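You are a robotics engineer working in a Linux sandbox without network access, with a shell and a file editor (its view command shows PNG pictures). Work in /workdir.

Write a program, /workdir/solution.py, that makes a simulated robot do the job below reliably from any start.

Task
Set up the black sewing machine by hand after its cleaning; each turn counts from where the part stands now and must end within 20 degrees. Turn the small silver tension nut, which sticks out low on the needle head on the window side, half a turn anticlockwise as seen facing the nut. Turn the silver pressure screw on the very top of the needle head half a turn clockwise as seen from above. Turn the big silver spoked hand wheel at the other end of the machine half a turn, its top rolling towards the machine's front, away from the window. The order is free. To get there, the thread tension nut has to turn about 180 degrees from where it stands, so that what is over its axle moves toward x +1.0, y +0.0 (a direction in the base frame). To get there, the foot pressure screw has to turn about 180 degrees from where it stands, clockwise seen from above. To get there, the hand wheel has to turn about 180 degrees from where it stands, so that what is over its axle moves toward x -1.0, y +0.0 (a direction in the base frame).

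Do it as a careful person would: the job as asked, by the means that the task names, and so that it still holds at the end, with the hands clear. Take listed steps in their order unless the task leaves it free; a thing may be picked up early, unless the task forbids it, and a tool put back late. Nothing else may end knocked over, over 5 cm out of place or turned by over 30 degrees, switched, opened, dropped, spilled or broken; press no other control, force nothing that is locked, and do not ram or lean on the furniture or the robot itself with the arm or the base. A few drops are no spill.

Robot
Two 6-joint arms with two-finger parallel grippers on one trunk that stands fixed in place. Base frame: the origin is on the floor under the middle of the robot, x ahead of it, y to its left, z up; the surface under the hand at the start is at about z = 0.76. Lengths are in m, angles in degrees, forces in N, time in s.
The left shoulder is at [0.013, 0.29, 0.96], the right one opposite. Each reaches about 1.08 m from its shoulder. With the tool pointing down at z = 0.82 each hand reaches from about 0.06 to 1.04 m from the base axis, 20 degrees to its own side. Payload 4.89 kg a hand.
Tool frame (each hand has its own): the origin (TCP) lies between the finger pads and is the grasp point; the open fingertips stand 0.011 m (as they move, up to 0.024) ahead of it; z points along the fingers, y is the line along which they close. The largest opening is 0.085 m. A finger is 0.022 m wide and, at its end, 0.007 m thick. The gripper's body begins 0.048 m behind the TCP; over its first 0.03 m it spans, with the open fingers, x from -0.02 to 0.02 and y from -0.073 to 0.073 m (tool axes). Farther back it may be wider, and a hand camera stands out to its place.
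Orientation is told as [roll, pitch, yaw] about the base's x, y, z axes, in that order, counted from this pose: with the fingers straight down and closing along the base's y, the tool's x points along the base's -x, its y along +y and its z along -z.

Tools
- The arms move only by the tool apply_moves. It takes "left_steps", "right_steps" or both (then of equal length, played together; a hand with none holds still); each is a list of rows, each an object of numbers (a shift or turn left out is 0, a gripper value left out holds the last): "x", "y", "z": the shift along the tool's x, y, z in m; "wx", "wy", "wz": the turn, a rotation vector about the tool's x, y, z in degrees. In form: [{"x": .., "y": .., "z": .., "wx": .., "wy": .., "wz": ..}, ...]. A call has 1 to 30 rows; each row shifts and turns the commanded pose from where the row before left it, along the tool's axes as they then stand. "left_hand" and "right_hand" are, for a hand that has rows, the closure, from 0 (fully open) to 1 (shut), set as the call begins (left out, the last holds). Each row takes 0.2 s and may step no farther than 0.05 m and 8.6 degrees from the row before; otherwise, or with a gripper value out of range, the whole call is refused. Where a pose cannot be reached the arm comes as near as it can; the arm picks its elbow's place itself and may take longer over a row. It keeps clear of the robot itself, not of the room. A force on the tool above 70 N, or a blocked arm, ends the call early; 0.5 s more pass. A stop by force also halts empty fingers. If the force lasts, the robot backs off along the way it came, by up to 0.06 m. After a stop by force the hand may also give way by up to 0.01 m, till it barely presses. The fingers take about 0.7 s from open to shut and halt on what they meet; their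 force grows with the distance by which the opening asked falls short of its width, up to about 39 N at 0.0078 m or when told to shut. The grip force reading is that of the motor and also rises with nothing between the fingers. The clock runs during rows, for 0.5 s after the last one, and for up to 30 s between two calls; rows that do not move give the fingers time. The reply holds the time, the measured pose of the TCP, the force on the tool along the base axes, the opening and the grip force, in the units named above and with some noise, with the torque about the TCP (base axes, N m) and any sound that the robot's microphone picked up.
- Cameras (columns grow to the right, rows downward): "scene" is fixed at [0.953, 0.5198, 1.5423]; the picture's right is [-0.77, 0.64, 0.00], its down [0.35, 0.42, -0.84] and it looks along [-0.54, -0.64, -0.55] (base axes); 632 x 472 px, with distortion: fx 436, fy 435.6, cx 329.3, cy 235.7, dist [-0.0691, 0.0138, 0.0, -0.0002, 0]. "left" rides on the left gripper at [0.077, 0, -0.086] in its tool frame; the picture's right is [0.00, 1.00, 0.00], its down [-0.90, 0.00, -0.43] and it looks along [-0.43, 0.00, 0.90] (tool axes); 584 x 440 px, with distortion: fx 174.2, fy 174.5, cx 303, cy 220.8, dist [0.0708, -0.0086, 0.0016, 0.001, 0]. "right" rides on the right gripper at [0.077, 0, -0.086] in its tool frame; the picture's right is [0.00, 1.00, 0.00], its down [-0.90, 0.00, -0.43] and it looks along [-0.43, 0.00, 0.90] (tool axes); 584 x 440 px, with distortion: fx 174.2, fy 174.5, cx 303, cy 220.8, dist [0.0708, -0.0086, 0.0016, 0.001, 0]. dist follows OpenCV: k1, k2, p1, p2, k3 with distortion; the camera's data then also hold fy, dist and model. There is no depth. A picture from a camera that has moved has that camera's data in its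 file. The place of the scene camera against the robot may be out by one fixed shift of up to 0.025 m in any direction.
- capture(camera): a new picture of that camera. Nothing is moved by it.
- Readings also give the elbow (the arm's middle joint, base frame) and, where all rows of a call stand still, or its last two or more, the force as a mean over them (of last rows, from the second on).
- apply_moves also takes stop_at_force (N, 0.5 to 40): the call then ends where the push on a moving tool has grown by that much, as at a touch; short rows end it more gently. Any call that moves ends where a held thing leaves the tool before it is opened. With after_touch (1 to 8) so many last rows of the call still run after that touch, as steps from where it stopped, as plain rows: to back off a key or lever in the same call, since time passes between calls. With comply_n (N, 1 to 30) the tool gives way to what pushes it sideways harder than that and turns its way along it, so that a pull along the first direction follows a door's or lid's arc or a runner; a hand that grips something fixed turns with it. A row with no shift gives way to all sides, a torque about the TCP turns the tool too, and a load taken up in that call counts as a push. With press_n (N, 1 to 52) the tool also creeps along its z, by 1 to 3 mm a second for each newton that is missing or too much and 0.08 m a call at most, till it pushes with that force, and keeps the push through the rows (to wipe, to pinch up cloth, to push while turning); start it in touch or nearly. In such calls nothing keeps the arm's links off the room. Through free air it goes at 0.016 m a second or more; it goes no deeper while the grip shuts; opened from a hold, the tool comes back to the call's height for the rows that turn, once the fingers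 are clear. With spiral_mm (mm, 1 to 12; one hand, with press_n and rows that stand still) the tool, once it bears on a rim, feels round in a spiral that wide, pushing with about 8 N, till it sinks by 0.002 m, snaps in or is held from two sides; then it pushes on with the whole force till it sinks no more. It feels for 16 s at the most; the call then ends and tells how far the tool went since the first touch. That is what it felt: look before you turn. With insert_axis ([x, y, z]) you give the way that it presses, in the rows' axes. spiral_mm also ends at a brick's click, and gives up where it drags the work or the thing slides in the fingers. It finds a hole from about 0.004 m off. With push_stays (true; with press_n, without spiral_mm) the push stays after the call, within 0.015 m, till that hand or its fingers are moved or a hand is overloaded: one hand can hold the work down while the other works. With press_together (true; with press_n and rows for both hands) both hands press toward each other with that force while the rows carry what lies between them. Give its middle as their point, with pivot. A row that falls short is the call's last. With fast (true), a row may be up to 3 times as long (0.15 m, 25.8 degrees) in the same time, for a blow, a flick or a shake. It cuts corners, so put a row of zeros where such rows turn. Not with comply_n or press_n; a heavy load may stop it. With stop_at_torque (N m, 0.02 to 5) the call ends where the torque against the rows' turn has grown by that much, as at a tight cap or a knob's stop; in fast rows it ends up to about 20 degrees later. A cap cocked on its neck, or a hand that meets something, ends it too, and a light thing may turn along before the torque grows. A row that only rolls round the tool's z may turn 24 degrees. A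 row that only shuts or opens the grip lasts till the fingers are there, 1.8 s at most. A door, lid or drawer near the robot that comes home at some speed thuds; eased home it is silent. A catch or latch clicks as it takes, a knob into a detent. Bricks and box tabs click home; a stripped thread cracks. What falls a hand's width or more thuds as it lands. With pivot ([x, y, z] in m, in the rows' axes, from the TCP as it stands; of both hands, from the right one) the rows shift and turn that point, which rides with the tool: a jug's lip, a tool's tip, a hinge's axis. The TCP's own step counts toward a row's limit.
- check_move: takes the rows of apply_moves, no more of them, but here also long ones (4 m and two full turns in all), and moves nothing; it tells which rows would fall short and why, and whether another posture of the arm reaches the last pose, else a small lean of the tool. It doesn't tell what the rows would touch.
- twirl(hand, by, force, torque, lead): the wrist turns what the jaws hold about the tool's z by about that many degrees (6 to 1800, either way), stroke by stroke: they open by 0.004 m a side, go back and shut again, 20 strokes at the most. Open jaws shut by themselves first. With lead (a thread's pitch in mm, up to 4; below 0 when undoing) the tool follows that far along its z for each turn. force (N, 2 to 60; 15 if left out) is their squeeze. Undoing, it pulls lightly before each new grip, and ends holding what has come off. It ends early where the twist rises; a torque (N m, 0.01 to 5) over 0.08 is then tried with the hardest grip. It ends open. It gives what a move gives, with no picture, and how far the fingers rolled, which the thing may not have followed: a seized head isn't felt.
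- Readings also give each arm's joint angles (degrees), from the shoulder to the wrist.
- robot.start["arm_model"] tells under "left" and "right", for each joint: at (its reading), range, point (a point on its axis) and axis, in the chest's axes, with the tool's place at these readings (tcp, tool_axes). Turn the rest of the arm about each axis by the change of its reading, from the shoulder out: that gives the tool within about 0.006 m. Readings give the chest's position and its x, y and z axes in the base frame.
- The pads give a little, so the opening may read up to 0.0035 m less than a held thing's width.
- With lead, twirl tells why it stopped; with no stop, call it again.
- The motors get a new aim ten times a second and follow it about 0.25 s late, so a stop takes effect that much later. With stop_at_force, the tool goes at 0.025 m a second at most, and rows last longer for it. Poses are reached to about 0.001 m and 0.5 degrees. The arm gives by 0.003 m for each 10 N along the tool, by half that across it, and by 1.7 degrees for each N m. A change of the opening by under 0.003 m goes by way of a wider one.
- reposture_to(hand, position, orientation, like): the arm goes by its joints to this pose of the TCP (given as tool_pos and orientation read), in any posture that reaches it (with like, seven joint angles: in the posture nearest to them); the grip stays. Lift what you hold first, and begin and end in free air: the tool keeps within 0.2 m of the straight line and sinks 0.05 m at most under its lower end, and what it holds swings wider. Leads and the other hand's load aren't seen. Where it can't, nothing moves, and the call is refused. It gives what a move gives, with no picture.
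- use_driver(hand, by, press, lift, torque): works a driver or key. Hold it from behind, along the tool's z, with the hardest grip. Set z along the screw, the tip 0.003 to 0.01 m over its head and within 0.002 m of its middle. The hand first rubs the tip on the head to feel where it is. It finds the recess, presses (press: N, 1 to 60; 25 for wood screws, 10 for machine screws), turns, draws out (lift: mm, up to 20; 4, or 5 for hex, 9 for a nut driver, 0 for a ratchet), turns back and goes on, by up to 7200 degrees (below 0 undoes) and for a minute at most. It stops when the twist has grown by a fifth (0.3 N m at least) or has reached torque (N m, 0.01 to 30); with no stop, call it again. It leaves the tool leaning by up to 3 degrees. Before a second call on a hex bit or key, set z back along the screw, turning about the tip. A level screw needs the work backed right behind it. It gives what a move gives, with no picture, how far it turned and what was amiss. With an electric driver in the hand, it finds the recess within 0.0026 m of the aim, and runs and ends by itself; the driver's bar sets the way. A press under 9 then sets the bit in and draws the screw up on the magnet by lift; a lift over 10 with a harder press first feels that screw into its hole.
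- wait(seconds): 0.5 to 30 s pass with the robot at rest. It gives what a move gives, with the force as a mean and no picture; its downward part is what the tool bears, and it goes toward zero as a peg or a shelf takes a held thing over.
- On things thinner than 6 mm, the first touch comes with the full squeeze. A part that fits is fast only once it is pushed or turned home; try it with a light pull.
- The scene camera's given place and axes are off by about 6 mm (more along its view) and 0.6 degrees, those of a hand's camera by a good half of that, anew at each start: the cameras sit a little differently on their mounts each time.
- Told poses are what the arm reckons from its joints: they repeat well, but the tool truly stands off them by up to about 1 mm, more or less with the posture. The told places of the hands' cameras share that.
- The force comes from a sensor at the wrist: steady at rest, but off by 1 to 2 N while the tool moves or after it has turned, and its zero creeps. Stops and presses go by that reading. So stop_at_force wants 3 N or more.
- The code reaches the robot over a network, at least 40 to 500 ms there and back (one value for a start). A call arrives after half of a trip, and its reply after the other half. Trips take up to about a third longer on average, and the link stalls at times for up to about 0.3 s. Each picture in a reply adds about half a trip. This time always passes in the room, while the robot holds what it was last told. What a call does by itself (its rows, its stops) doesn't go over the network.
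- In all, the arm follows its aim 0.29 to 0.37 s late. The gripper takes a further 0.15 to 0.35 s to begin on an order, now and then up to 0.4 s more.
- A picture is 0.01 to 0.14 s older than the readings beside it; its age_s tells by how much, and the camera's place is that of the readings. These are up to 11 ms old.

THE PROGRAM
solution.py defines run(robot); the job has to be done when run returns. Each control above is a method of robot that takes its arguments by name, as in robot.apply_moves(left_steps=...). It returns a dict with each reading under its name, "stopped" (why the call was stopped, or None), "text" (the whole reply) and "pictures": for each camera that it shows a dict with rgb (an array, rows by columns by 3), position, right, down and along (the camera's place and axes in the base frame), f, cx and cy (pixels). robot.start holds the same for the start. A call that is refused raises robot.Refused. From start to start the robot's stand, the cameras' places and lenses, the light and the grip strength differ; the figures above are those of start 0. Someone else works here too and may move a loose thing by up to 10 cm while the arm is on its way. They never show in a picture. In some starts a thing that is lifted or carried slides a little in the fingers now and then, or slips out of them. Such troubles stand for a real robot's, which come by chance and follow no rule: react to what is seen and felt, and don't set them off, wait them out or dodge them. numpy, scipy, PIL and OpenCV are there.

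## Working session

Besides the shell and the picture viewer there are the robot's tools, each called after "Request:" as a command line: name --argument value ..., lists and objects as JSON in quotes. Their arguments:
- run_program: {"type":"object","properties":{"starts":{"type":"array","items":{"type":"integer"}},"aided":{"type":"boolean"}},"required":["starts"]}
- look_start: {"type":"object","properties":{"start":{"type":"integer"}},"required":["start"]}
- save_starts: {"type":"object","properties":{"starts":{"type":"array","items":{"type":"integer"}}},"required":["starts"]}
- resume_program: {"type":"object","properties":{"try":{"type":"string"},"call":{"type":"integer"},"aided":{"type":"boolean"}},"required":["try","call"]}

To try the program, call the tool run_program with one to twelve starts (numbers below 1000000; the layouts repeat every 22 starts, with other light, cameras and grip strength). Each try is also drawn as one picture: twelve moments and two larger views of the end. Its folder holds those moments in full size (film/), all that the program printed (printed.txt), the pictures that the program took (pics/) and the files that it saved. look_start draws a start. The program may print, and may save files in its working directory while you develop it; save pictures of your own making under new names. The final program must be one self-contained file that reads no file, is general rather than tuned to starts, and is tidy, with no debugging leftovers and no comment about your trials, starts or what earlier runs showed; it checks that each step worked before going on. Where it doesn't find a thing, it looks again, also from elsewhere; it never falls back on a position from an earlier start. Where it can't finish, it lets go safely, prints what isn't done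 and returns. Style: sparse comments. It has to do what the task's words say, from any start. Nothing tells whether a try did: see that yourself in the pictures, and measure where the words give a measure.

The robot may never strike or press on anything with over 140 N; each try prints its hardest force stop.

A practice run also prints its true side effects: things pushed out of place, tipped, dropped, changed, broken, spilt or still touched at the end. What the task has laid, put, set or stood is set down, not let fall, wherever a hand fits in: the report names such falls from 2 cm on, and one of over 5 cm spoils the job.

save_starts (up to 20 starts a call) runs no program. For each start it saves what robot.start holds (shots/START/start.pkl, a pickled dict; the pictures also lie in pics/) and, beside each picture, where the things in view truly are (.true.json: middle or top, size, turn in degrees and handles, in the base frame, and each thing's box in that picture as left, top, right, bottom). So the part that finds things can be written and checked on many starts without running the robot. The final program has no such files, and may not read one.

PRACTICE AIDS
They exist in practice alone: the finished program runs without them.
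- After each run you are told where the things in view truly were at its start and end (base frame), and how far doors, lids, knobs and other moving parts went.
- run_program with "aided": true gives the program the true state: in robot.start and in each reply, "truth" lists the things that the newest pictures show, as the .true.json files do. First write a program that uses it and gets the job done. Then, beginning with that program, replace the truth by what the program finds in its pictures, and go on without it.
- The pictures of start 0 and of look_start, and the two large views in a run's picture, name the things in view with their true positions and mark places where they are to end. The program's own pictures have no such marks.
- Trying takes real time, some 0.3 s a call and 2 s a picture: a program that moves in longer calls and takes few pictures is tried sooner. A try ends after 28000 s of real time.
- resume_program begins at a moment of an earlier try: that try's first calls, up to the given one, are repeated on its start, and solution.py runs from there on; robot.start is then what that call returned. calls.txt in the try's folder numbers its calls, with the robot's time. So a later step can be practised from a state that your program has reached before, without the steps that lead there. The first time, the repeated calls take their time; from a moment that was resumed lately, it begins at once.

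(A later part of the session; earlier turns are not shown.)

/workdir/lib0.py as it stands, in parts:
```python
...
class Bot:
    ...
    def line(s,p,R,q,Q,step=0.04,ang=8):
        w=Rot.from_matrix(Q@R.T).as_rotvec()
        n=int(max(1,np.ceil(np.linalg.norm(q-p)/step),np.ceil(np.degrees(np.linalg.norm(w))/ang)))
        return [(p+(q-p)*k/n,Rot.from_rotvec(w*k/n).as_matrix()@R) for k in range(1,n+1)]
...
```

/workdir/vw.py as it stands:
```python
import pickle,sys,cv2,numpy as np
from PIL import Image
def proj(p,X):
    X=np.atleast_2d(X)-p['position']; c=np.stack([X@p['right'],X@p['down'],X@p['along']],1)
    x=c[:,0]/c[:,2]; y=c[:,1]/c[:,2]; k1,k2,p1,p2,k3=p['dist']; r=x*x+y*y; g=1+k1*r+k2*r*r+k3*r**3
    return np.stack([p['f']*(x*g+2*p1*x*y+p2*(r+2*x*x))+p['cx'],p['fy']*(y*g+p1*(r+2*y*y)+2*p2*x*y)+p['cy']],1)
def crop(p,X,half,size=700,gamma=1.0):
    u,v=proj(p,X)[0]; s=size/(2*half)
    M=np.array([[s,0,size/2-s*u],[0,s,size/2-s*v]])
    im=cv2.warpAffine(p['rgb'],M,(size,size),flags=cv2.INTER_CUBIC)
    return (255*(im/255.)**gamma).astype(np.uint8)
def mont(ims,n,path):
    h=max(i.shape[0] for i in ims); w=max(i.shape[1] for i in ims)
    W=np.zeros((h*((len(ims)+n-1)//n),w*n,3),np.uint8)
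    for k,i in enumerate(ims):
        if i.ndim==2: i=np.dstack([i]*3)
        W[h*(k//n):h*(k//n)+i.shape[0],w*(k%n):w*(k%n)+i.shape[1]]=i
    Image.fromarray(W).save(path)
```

```bash
cd /workdir; head -20 runs/005_start37/printed.txt; python3 -c "
from vw import *
S=pickle.load(open('runs/005_start37/shots.pkl','rb'))
Sc=np.array([0.664,0.061,1.018]); N=np.array([0.691,0.091,0.912]); W=np.array([0.65,-0.257,0.978])
print([(i,p['tag']) for i,p in enumerate(S)])
mont([crop(S[i],Sc,50,480,.7) for i in range(4)]+[crop(S[i],N,45,480,.7) for i in (4,5,6,7,8,9,10,13)],4,'pics/a.png')
mont([crop(S[i],W,h,480,.7) for i,h in ((14,70),(15,100),(16,100),(17,90),(18,90),(19,90),(20,100))],4,'pics/b.png')
"
```

```text
left go [0.741 0.061 1.068] err mm [ 0.7  0.3 -0.3] deg 0.14 [17.7, 39.0, 0.0, 48.1, 87.0, 90.0, 17.7] F [-0.6, 0.5, 0.6] t 3.4 []
left go [0.684 0.061 1.063] err mm [ 0.1  0.3 -0.5] deg 0.1 [19.2, 30.5, 0.0, 62.7, 93.3, 90.0, 19.1] F [-0.4, 0.2, 0.2] t 4.9 []
left go [0.664 0.061 1.058] err mm [-0.9 -0.3  0.1] deg 0.1 [19.8, 27.9, 0.0, 67.3, 95.2, 90.0, 109.9] F [-0.3, 4.8, 0.2] t 8.4 []
left go [0.664 0.138 1.058] err mm [ 0.  -0.4  0. ] deg 0.1 [13.5, 22.8, 0.0, 74.8, 97.7, 89.9, 103.5] F [-0.3, 4.4, -0.2] t 9.9 []
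left go [0.694 0.181 1.018] err mm [-0.2 -0.1  0.3] deg 0.1 [9.2, 25.3, 0.0, 77.1, 102.3, 90.0, 99.3] F [-0.2, 4.6, -0.1] t 11.5 []
left go [0.691 0.191 0.952] err mm [0.4 0.1 0.1] deg 0.0 [8.4, 27.1, 0.0, 84.4, 111.5, 90.0, 98.5] F [-0.3, 4.7, 0.2] t 13.0 []
left go [0.691 0.191 0.942] err mm [-0.4 -0.2 -0.6] deg 0.3 [-6.9, 26.7, 0.0, 96.5, 116.5, 45.6, 80.2] F [2.7, 4.4, 1.4] t 15.5 []
left go [0.691 0.151 0.952] err mm [ 0.6  0.6 -0.4] deg 0.48 [-9.5, 34.4, 0.0, 95.2, 87.5, 13.5, 47.2] F [3.9, 4.0, 2.3] t 17.6 []
left go [0.691 0.121 0.917] err mm [-0.4 -0.6  1. ] deg 0.32 [-6.7, 38.0, 0.0, 97.3, 100.8, 12.0, 55.2] F [4.3, 3.8, 2.1] t 19.1 []
left go [0.691 0.121 0.917] err mm [ 0.5 -0.5 -0.7] deg 0.29 [-6.7, 38.2, 0.0, 97.6, 102.8, 12.1, 136.2] F [2.8, 5.6, 1.0] t 22.3 []
left go [0.691 0.121 0.917] err mm [-0.4  1.3  0.3] deg 0.15 [-6.8, 38.0, 0.0, 97.7, 102.2, 12.2, 56.0] F [4.2, 3.6, 1.3] t 25.4 []
left go [0.691 0.121 0.917] err mm [-0.2 -0.5  0.3] deg 0.21 [-6.7, 38.0, 0.0, 97.9, 103.3, 12.0, -23.3] F [3.3, 0.7, 2.1] t 28.4 []
left go [0.691 0.191 1.012] err mm [ 0.   0.1 -0.2] deg 0.28 [-7.0, 22.4, 0.0, 91.3, 106.5, 45.3, -9.9] F [1.6, 0.1, 1.4] t 30.8 []
left go [0.691 0.191 1.072] err mm [0.4 0.3 0. ] deg 0.28 [8.3, 23.1, 0.0, 72.4, 95.7, 89.9, 8.4] F [-0.6, 0.7, -0.2] t 32.9 []
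left go [0.671 0.141 1.012] err mm [-0.4  0.9  0.3] deg 0.1 [13.0, 24.5, 0.0, 79.1, 103.7, 90.1, 13.0] F [0.0, 0.4, 0.7] t 34.3 []
STOP t: 35.7
left_tool_pos: [0.6706, 0.1415, 0.9917]
left_orientation: [-0.3, 0.0, -0.1]
left_force: [-0.7, 1.6, 1.9]
left_wrist_torque: [-0.19, -0.02, -0.04]
[(0, 'screwtop'), (1, 'screw'), (2, 'screw'), (3, 'screwtop'), (4, 'nuttop'), (5, 'nuttop'), (6, 'nut'), (7, 'nut'), (8, 'nut'), (9, 'nut'), (10, 'nut'), (11, ''), (12, 'nutside'), (13, 'nutside'), (14, 'wheel'), (15, 'wheel'), (16, 'wheel'), (17, 'wheel'), (18, 'wheel'), (19, 'wheel'), (20, 'wheel'), (21, '')]
```

View /workdir/pics/a.png

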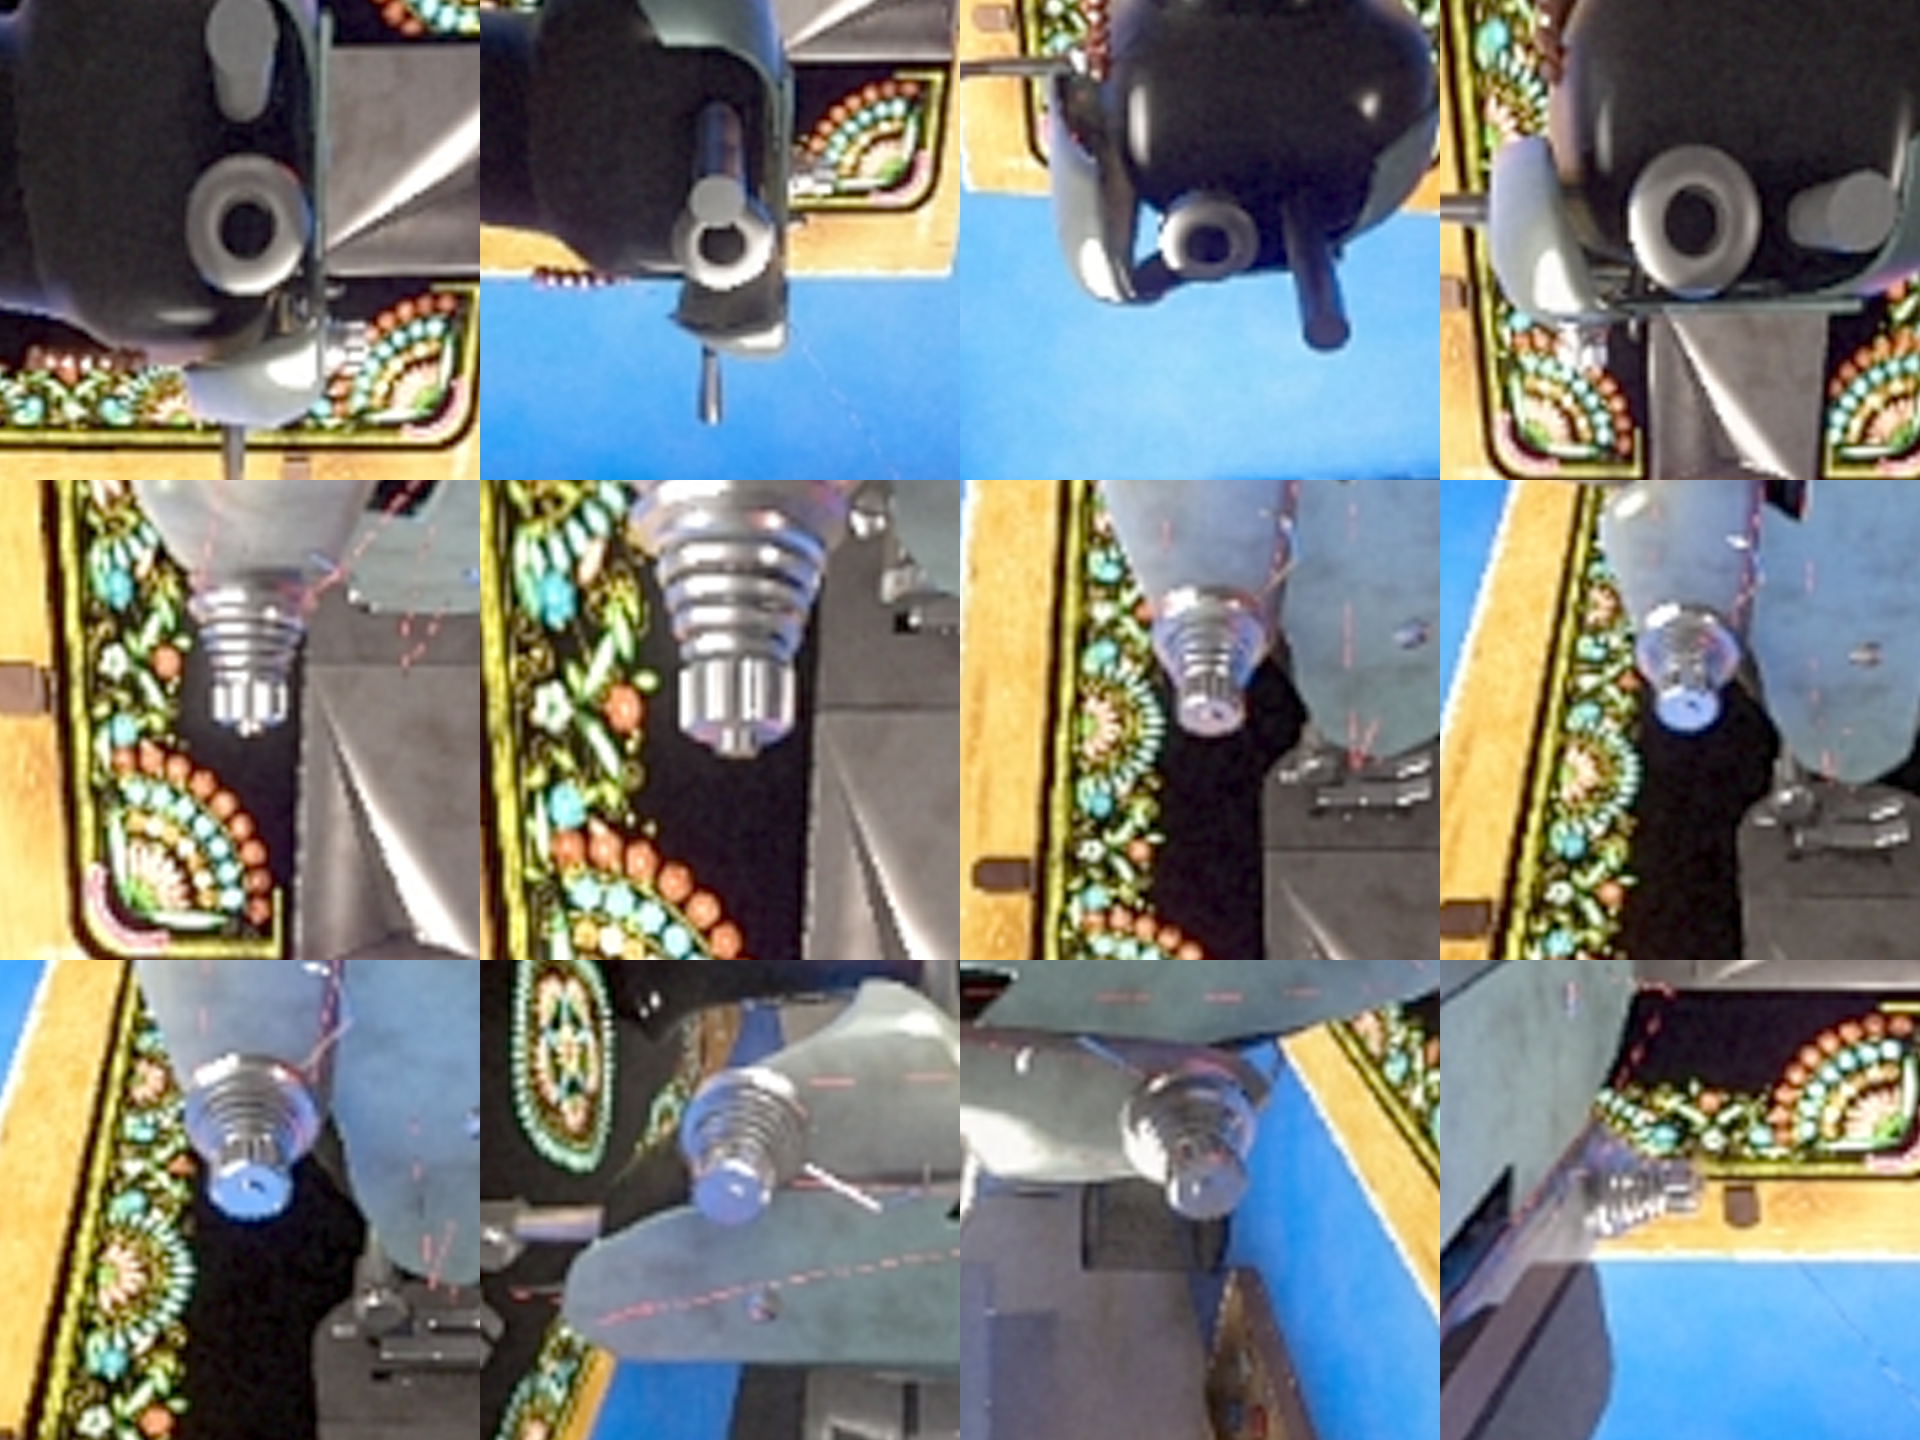

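View /workdir/pics/b.png

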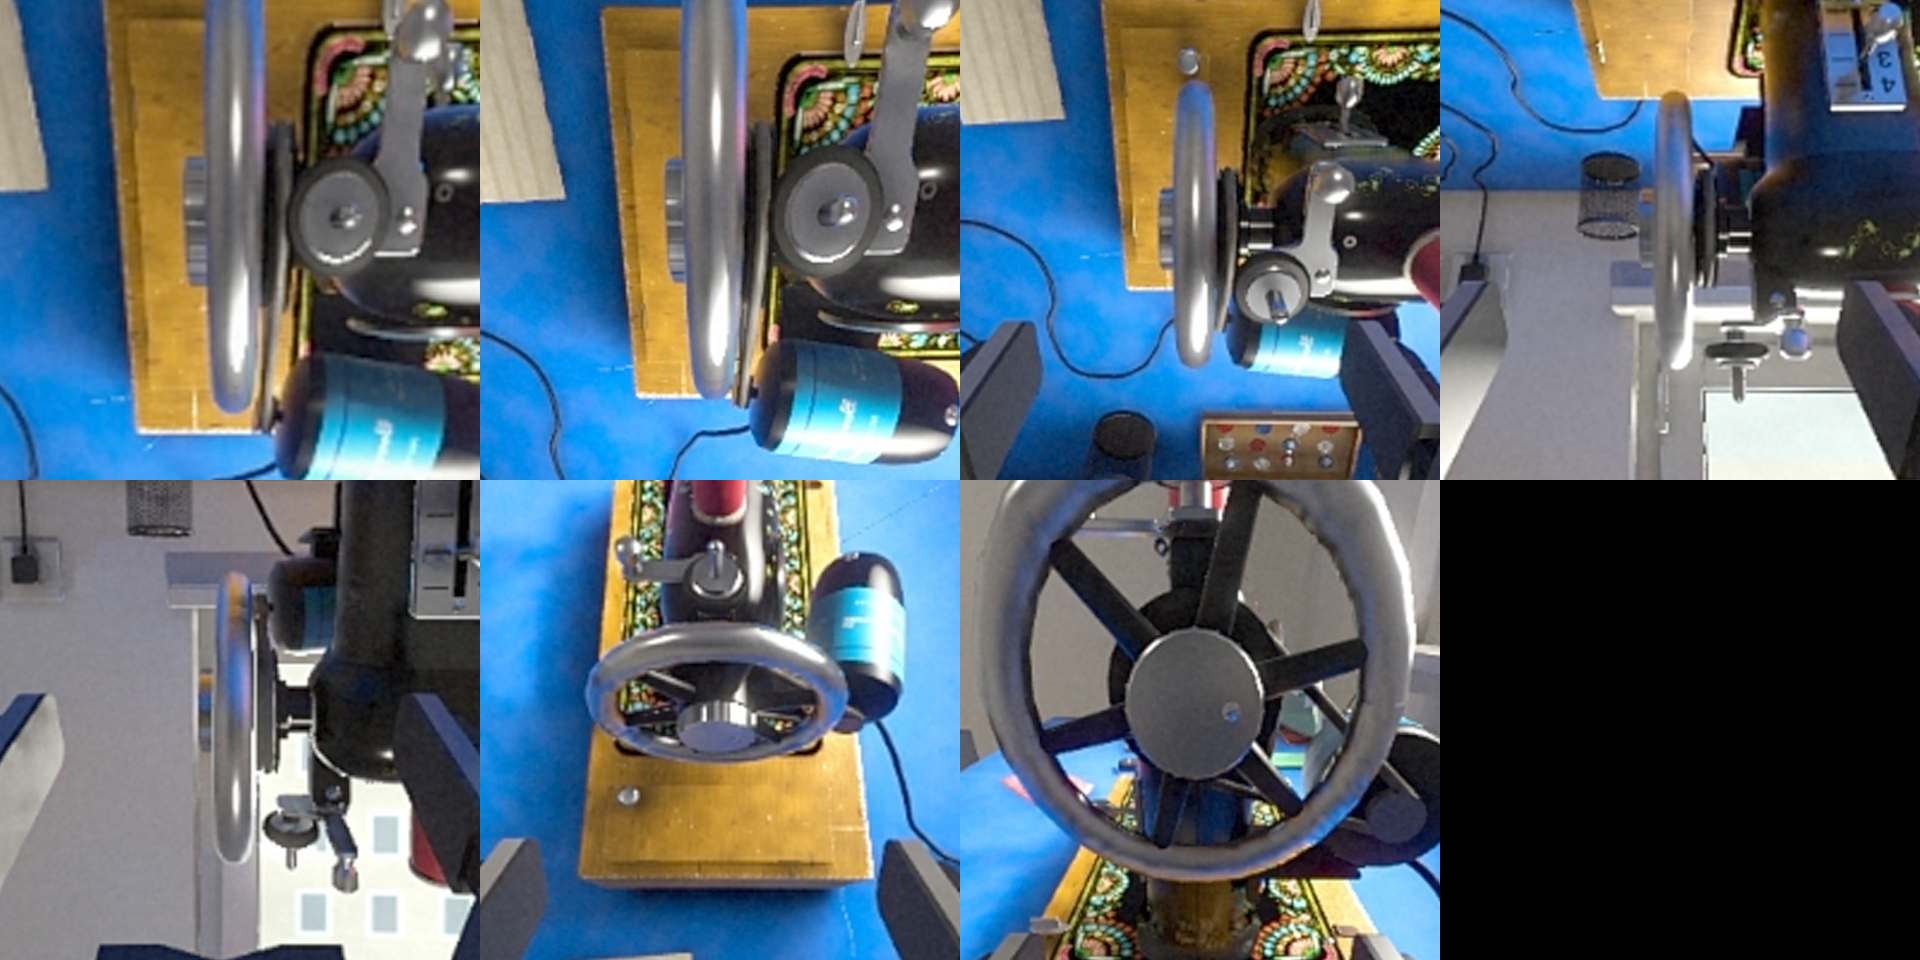

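```bash
cd /workdir; cat >> vw.py <<'E'
def ortho(p,C,U,V,half,size=600,grid=None,gamma=0.8):
    t=(np.arange(size)-size/2)*2*half/size
    a,b=np.meshgrid(t,t); X=np.array(C)+a.reshape(-1,1)*np.array(U,float)+b.reshape(-1,1)*np.array(V,float)
    q=proj(p,X).astype(np.float32).reshape(size,size,2)
    im=cv2.remap(p['rgb'],q[...,0],q[...,1],cv2.INTER_CUBIC)
    im=(255*(im/255.)**gamma).astype(np.uint8)
    if grid:
        o=im.copy()
        for k in range(-int(half/grid),int(half/grid)+1):
            c=int(round(size/2+k*grid*size/2/half)); col=(255,0,0) if k==0 else (0,255,0)
            cv2.line(o,(c,0),(c,size),col,1); cv2.line(o,(0,c),(size,c),col,1)
        im=cv2.addWeighted(im,.7,o,.3,0)
    return im
E
python3 -c "
from vw import *
S=pickle.load(open('runs/005_start37/shots.pkl','rb'))
Sc=np.array([0.664,0.061,1.024]); N=np.array([0.691,0.091,0.912]); W=np.array([0.65,-0.257,0.978])
X=[1,0,0];Y=[0,1,0];Z=[0,0,1];mZ=[0,0,-1];mY=[0,-1,0]
mont([ortho(S[i],Sc,X,mY,.03,600,.005) for i in (0,2,3)]+[ortho(S[5],N,X,mY,.03,600,.005),ortho(S[14],W,X,mY,.075,600,.01),ortho(S[20],W,X,mZ,.075,600,.01)]+[ortho(S[14],W+[0,0,.057],X,mY,.06,600,.01),ortho(S[18],W,Y,mZ,.075,600,.01),ortho(S[2],Sc,X,mZ,.03,600,.005)],3,'pics/a.png')
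"
```

```text
(no output)
```

View /workdir/pics/a.png

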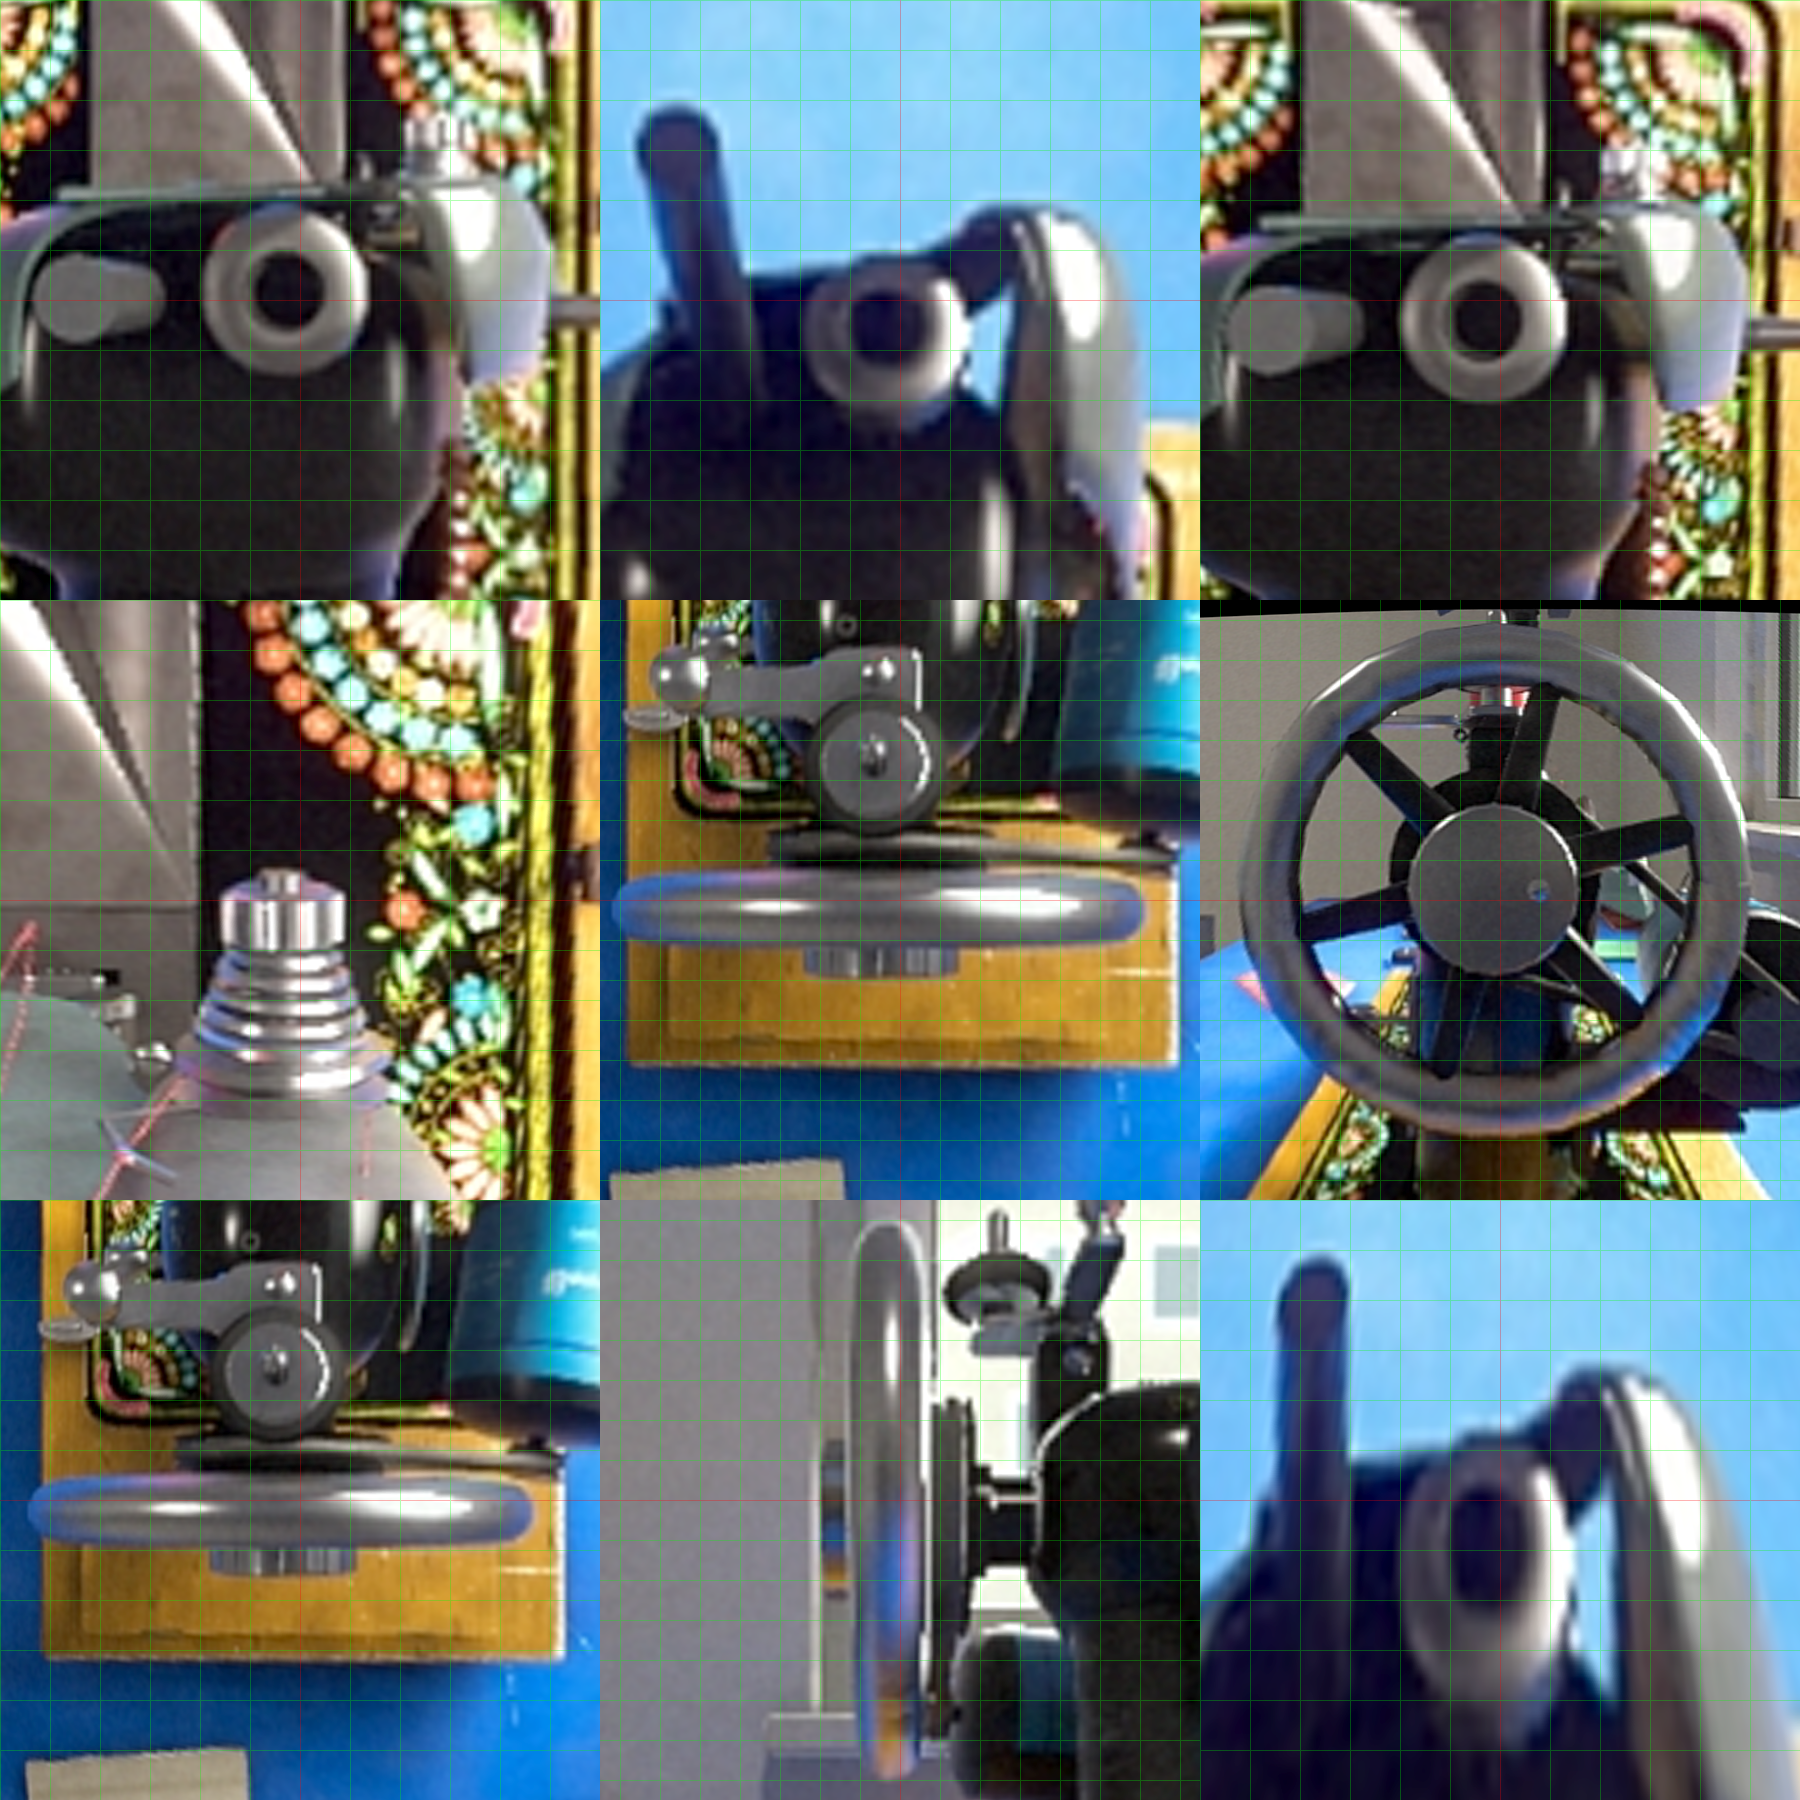

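```bash
cd /workdir; cat >> vw.py <<'E'
def ray(p,uv):
    K=np.array([[p['f'],0,p['cx']],[0,p['fy'],p['cy']],[0,0,1]])
    x,y=cv2.undistortPoints(np.array([[uv]],float),K,np.array(p['dist'],float))[0,0]
    d=x*p['right']+y*p['down']+p['along']; return d/np.linalg.norm(d)
def tri(obs):
    A=np.zeros((3,3));b=np.zeros(3)
    for p,uv in obs:
        d=ray(p,uv);M=np.eye(3)-np.outer(d,d);A+=M;b+=M@p['position']
    return np.linalg.solve(A,b)
def start(s): return pickle.load(open(f'shots/{s}/start.pkl','rb'))
E
python3 -c "
from vw import *
P=lambda s:start(s)['pictures']['scene']
X=tri([(P(0),(77,150)),(P(3),(28,112)),(P(6),(115,128))]);print(X,[proj(P(s),X) for s in (0,3,6)])
X=tri([(P(4),(218,95)),(P(1),(50,138)),(P(7),(55,140)),(P(10),(80,133))]);print(X,[proj(P(s),X) for s in (4,1,7,10)])
S=pickle.load(open('runs/005_start37/shots.pkl','rb'))
mont([S[11]['rgb'],S[21]['rgb'],S[14]['rgb'],S[12]['rgb']],2,'pics/a.png')
"
cat > lib0.py <<'E'
import numpy as np, pickle, time
from scipy.spatial.transform import Rotation as Rot
R0=np.diag([-1.,1,-1])
X,Y,Z=np.eye(3)
def unit(v):
    v=np.asarray(v,float); return v/np.linalg.norm(v)
def frame(z,x):
    z=unit(z); x=unit(np.asarray(x,float)-z*np.dot(x,z)); return np.column_stack([x,np.cross(z,x),z])
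def rot(axis,deg): return Rot.from_rotvec(unit(axis)*np.radians(deg)).as_matrix()
def euler(R): return [float(v) for v in Rot.from_matrix(R@R0).as_euler('xyz',degrees=True)]
def clos(w): return float(np.clip(1-w/0.085,0,1))
class Bot:
    def __init__(s,robot):
        s.r=robot; s.last=robot.start; s.shots=[]
        s.cmd={h:s.pose(h) for h in ('left','right')}
    def pose(s,h):
        return np.array(s.last[h+'_tool_pos']), Rot.from_euler('xyz',s.last[h+'_orientation'],degrees=True).as_matrix()@R0
    def rows(s,p,R,poses):
        out=[]
        for q,Q in poses:
            d=R.T@(q-p); w=np.degrees(Rot.from_matrix(R.T@Q).as_rotvec())
            out.append(dict(zip(('x','y','z','wx','wy','wz'),map(float,[*d,*w])))); p,R=q,Q
        return out
    def line(s,p,R,q,Q,step=0.04,ang=8):
        w=Rot.from_matrix(Q@R.T).as_rotvec()
        n=int(max(1,np.ceil(np.linalg.norm(q-p)/step),np.ceil(np.degrees(np.linalg.norm(w))/ang)))
        return [(p+(q-p)*k/n,Rot.from_rotvec(w*k/n).as_matrix()@R) for k in range(1,n+1)]
    def play(s,h,poses,grip=None,tag='',**kw):
        if grip is not None: kw[h+'_hand']=grip
        for i in range(0,len(poses),30):
            part=poses[i:i+30]
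            s.last=s.r.apply_moves(**{h+'_steps':s.rows(*s.cmd[h],part)},**kw)
            s.cmd[h]=part[-1]
            s.log(h,tag)
            if s.last['stopped']:
                s.cmd[h]=s.pose(h); print('STOP',s.last['stopped'],'|',s.last['text'].split('\n')[-1]); break
        return s.last
    def log(s,h,tag):
        p,R=s.pose(h); q,Q=s.cmd[h]; L=s.last
        print(f"{L['t']:6.1f}",h[0],tag,p,'e',np.round((p-q)*1e3,1),np.round(np.degrees(Rot.from_matrix(R@Q.T).as_rotvec()),1),'J',[round(a) for a in L[h+'_joint angles']],'F',L[h+'_force'],'T',L[h+'_wrist_torque'],'w',L[h+'_grip_width'],L[h+'_grip_force'])
    def go(s,h,q,Q=None,step=0.04,ang=8,**kw):
        p,R=s.cmd[h]; Q=R if Q is None else Q; q=np.array(q,float)
        return s.play(h,s.line(p,R,q,Q,step,ang),**kw)
    def still(s,h,n=3,**kw): return s.play(h,[s.cmd[h]]*n,**kw)
    def snap(s,c,tag=''):
        r=s.r.capture(camera=c); p=dict(r['pictures'][c]); p['tag']=tag; p['cam']=c
        if c!='scene': p['tool']=s.pose(c)
        s.shots.append(p); return p
    def save(s): pickle.dump(s.shots,open('shots.pkl','wb'))
def truth(robot):
    S=[np.array(t['centre']) for t in robot.start['truth'] if t['name']=='foot pressure screw'][0]
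    return S, S+[0.027,0.030,-0.106], S+[-0.014,-0.318,-0.040]
E
cat lib0.py > solution.py; cat >> solution.py <<'E'
def run(robot):
    b=Bot(robot)
    S,N,W=truth(robot)
    h='right'
    def wp(th,back=0.0):
        t=np.radians(th); u=np.array([np.cos(t),0,np.sin(t)])
        return W+0.0564*u+Y*(0.0055-0.024-back), frame(Y,[np.sin(t),0,-np.cos(t)])
    b.go(h,W+[0,-0.06,0.2],rot(Z,-90)@R0)
    b.go(h,W+[0,-0.06,0.0],frame(Y,Z),grip=clos(0.03)); b.snap(h,'w')
    b.go(h,*wp(44.5,0.04),tag='pre'); b.snap('scene')
    b.go(h,*wp(44.5),stop_at_force=5,tag='in'); b.snap(h,'w')
    b.still(h,tag='zero')
    b.still(h,6,grip=1,tag='grip'); b.snap(h,'w')
    for k in range(6):
        b.play(h,[wp(44.5+30*k+5*i) for i in range(1,7)],tag='arc')
        b.still(h,tag='rest')
    b.snap('scene')
    b.still(h,4,grip=clos(0.03),tag='open')
    b.go(h,*wp(224.5,0.04),tag='out')
    b.go(h,W+[0,-0.06,0.0],frame(Y,Z)); b.snap(h,'w')
    b.go(h,W+[0,-0.06,0.2],rot(Z,-90)@R0)
    b.go(h,[0.4,-0.3,1.27],R0)
    h='left'
    b.go(h,S+[0,0,0.1],R0,grip=1)
    b.go(h,S+[0,0,0.045],rot(Z,90)@R0); b.snap(h,'s')
    b.still(h,tag='zero')
    b.go(h,S+[0,0,0.02],stop_at_force=3,step=0.002,tag='touch')
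    b.still(h,tag='rest')
    b.go(h,S+[0,0,0.045]); b.snap('scene')
    b.go(h,S+[0,0.077,0.05],grip=0); b.snap(h,'s')
    b.save()
E
```

```text
[ 0.80464333 -0.64445831  1.14131297] [array([[ 72.8815363 , 151.10023947]]), array([[ 32.92830872, 111.56536788]]), array([[115.19883254, 126.45303054]])]
[ 0.84867772 -0.71417935  1.14443968] [array([[214.76388399,  97.44719187]]), array([[ 41.59999956, 142.37274001]]), array([[ 68.57622338, 133.1833664 ]]), array([[ 77.59308087, 132.30263373]])]
```

View /workdir/pics/a.png

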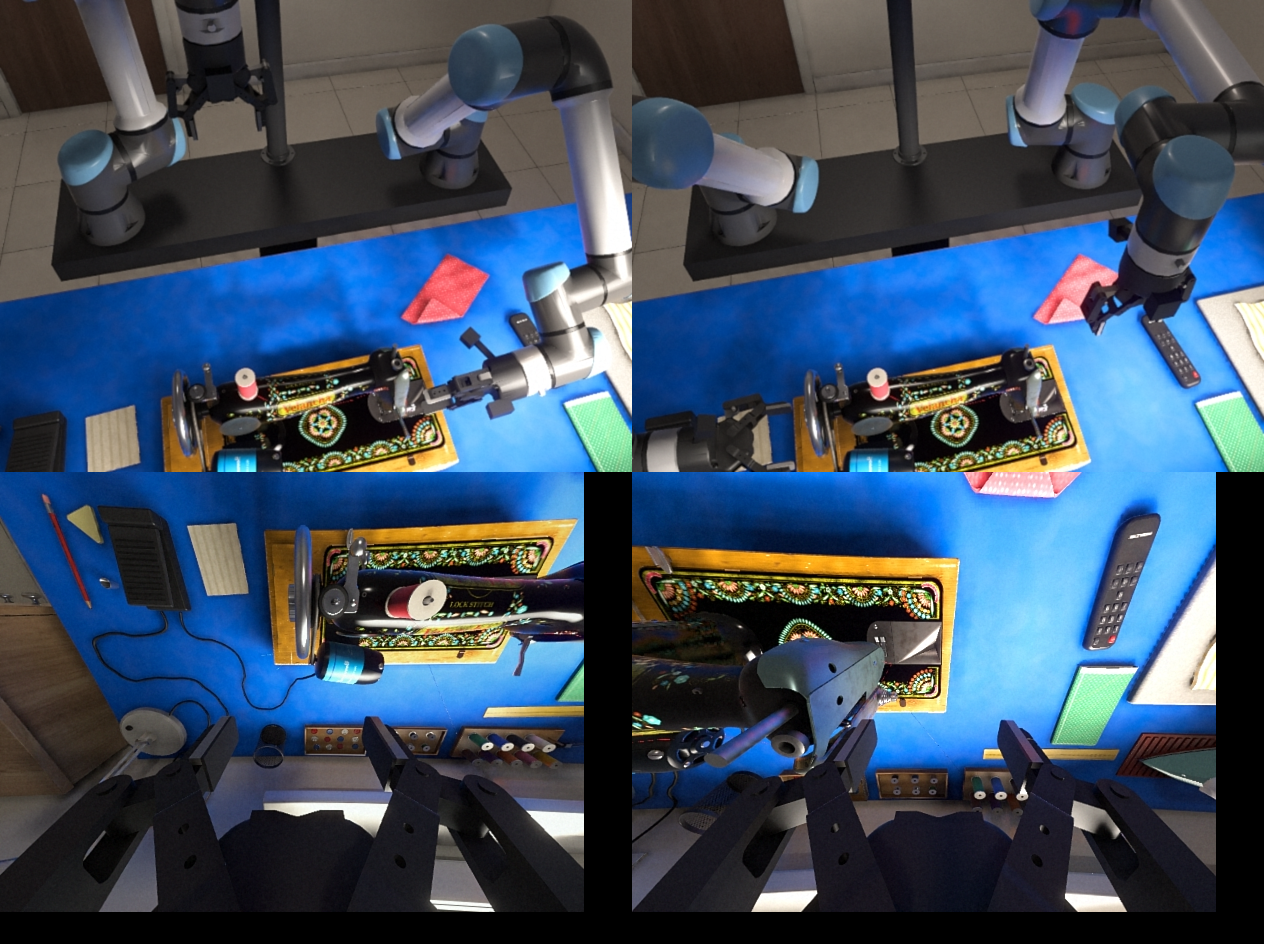

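```bash
cd /workdir; sed -i 's/224\.5/284.5/g; s/(44\.5/(104.5/g' solution.py; grep -n "4\.5" solution.py
```

```text
62:    b.go(h,*wp(104.5,0.04),tag='pre'); b.snap('scene')
63:    b.go(h,*wp(104.5),stop_at_force=5,tag='in'); b.snap(h,'w')
67:        b.play(h,[wp(104.5+30*k+5*i) for i in range(1,7)],tag='arc')
71:    b.go(h,*wp(284.5,0.04),tag='out')
```

Request:
run_program --starts '[37]' --aided true

```text
start 37: the program ran to its end; ended at 67 s after 39 calls; force stops 0; side effects: none; picture: runs/006_start37/film.png
truly, at the start (base frame, m): thread tension nut middle [0.691, 0.091, 0.912], turned to 0.0 degrees (shut 0.0, open 240.0); foot pressure screw middle [0.664, 0.061, 1.018], turned to 0.0 degrees (shut 0.0, open 240.0); hand wheel middle [0.65, -0.253, 0.978], turned to 0.0 degrees (shut 0.0, open 360.0); bobbin winder middle [0.632, -0.217, 1.026], slid to -0.0 (shut 0.0, open 0.006); red thread spool middle [0.651, -0.16, 1.033], turned -90.0 degrees; winder spindle shaft middle [0.65, -0.23, 1.036], turned to 0.0 degrees (shut 0.0, open 360.0); clutch knob middle [0.65, -0.268, 0.978], turned to 0.0 degrees (shut 0.0, open 70.0); stitch length lever middle [0.599, -0.171, 0.908], slid to 0.027 (shut 0.0, open 0.041)
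truly, at the end (base frame, m): thread tension nut middle [0.691, 0.091, 0.912], turned to 0.0 degrees (shut 0.0, open 240.0); foot pressure screw middle [0.664, 0.061, 1.018], turned to 0.0 degrees (shut 0.0, open 240.0); hand wheel middle [0.65, -0.253, 0.978], turned to 179.7 degrees (shut 0.0, open 360.0); presser foot lever middle [0.716, 0.057, 0.946], turned to 68.3 degrees (shut 0.0, open 70.0); needle bar middle [0.647, 0.06, 0.928], slid to 0.027 (shut -0.001, open 0.028); presser foot middle [0.662, 0.06, 0.902], slid to 0.0086 (shut 0.0, open 0.011); slide plate middle [0.644, 0.113, 0.827], slid to 0.0 (shut 0.0, open 0.058); sewing machine middle [0.663, -0.097, 0.913], turned to -0.0 degrees (shut 0.0, open 48.0); red thread spool middle [0.651, -0.16, 1.033], turned -90.0 degrees; bobbin winder middle [0.632, -0.217, 1.026], slid to -0.0 (shut 0.0, open 0.006); winder spindle shaft middle [0.65, -0.23, 1.036], turned to 0.0 degrees (shut 0.0, open 360.0); stitch length lever middle [0.599, -0.171, 0.908], slid to 0.0269 (shut 0.0, open 0.041); sewing machine base middle [0.655, -0.076, 0.792], turned -90.0 degrees; clutch knob middle [0.65, -0.268, 0.978], turned to 0.0 degrees (shut 0.0, open 70.0); motor pulley middle [0.728, -0.24, 0.934], turned to 606.6 degrees (shut 0.0, open 360.0); bed latch middle [0.554, -0.179, 0.83], turned to 0.0 degrees (shut 0.0, open 90.0)
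truly, parts that move: thread tension nut turns from 0 (shut) to 240 (open) degrees: 0 at the start, 0 to 0 on the way, 0 at the end; foot pressure screw turns from 0 (shut) to 240 (open) degrees: 0 at the start, 0 to 0 on the way, 0 at the end; hand wheel turns from 0 (shut) to 360 (open) degrees: 0 at the start, -0.3 to 179.7 on the way, 179.7 at the end; bobbin winder slides from 0 (shut) to 6 (open) mm: -0 at the start, -0 to -0 on the way, -0 at the end; winder spindle shaft turns from 0 (shut) to 360 (open) degrees: 0 at the start, 0 to 0 on the way, 0 at the end; clutch knob turns from 0 (shut) to 70 (open) degrees: 0 at the start, 0 to 0 on the way, 0 at the end; stitch length lever slides from 0 (shut) to 41 (open) mm: 27 at the start, 26.9 to 27 on the way, 26.9 at the end; motor pulley turns from 0 (shut) to 360 (open) degrees: 0 at the start, -0.9 to 606.6 on the way, 606.6 at the end
[ 0.6634 -0.276   0.923 ] e [-0.7 -0.5 -0.4] [-0.1  0.2 -0.1] J [-22, 43, 0, 86, 39, 22, -104] F [-2.7, 4.7, -5.9] T [0.97, 0.04, -0.51] w 0.0163 41.5
  38.2 r rest [ 0.6637 -0.276   0.9231] e [-0.4 -0.5 -0.3] [-0.3  0.  -0.1] J [-22, 43, 0, 86, 40, 22, -104] F [-2.8, 3.7, -5.8] T [0.87, 0.06, -0.54] w 0.0163 40.2
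  40.5 r open [ 0.6635 -0.2771  0.9236] e [-0.6 -1.6  0.2] [-0.3  0.1 -0.2] J [-22, 43, 0, 86, 40, 22, -104] F [-2.8, 1.3, -7.9] T [0.87, 0.0, -0.57] w 0.0296 0.0
  41.5 r out [ 0.663  -0.3166  0.9241] e [-1.1 -1.1  0.7] [-0.4  0.  -0.2] J [-26, 44, 0, 84, 39, 25, -104] F [-3.0, 3.5, -5.9] T [0.9, 0.01, -0.47] w 0.03 0.1
  45.2 r  [ 0.6489 -0.3178  0.978 ] e [-1.1 -0.8  0. ] [-0.1 -0.2  0.1] J [-26, 38, 0, 85, 34, 26, 0] F [0.3, 2.6, -3.4] T [0.55, 0.01, 0.01] w 0.03 0.1
  48.8 r  [ 0.6495 -0.3174  1.1777] e [-0.5 -0.4 -0.3] [-0.1  0.1 -0. ] J [-3, 13, 0, 70, 83, 90, 87] F [1.1, -2.4, -0.4] T [0.35, 0.19, 0.06] w 0.03 0.1
  52.1 r  [ 0.3986 -0.3004  1.2699] e [-1.4 -0.4 -0.1] [-0.1 -0.2 -0. ] J [-2, -18, 0, 86, 68, 90, -2] F [-5.3, -0.9, 0.2] T [0.18, -0.75, -0.02] w 0.03 0.1
  55.1 l  [0.664  0.0609 1.1179] e [ 0.  -0.1 -0.1] [ 0.1 -0.1 -0.1] J [20, 28, 0, 59, 87, 90, 20] F [-0.5, 0.8, 0.5] T [-0.12, -0.09, 0.02] w 0.0 33.0
  58.4 l  [0.6644 0.0608 1.0619] e [ 0.4 -0.2 -1.1] [0.2 0.  0.1] J [20, 28, 0, 66, 94, 90, 110] F [0.1, 5.1, 0.0] T [-0.73, -0.08, -0.08] w 0.0 32.9
  60.1 l zero [0.6643 0.0608 1.0621] e [ 0.3 -0.2 -0.9] [ 0.2 -0.   0. ] J [20, 28, 0, 66, 94, 90, 110] F [-0.2, 5.2, -0.2] T [-0.75, -0.11, -0.09] w 0.0 33.1
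  62.8 l touch [0.6643 0.0611 1.0489] e [ 0.3  0.1 10.9] [ 0.2 -0.   0. ] J [20, 28, 0, 68, 96, 90, 110] F [-0.4, -0.4, 1.3] T [0.05, -0.04, 0.01] w 0.0 31.0
STOP stopped in row 10 (left hand): the force on the tool changed by as much as was asked; the commanded pose now lies on the row's line, as far along as the tool got | stopped in row 10 (left hand): the force on the tool changed by as much as was asked; the commanded pose now lies on the row's line, as far along as the tool got
  64.3 l rest [0.6643 0.0611 1.049 ] e [0.  0.  0.1] [0. 0. 0.] J [20, 28, 0, 68, 96, 90, 110] F [0.0, -0.1, 0.4] T [-0.01, -0.01, 0.02] w 0.0 30.5
  65.3 l  [0.6643 0.0611 1.0632] e [0.3 0.1 0.2] [0. 0. 0.] J [20, 28, 0, 66, 94, 90, 110] F [-0.2, 0.1, -0.6] T [-0.01, -0.04, -0.02] w 0.0 33.6
  66.8 l  [0.6637 0.1381 1.0676] e [-0.3  0.1 -0.4] [-0.5 -0.1  0. ] J [13, 22, 0, 74, 96, 90, 103] F [0.0, -0.2, 0.2] T [0.03, -0.01, 0.0] w 0.0851 0.0
```

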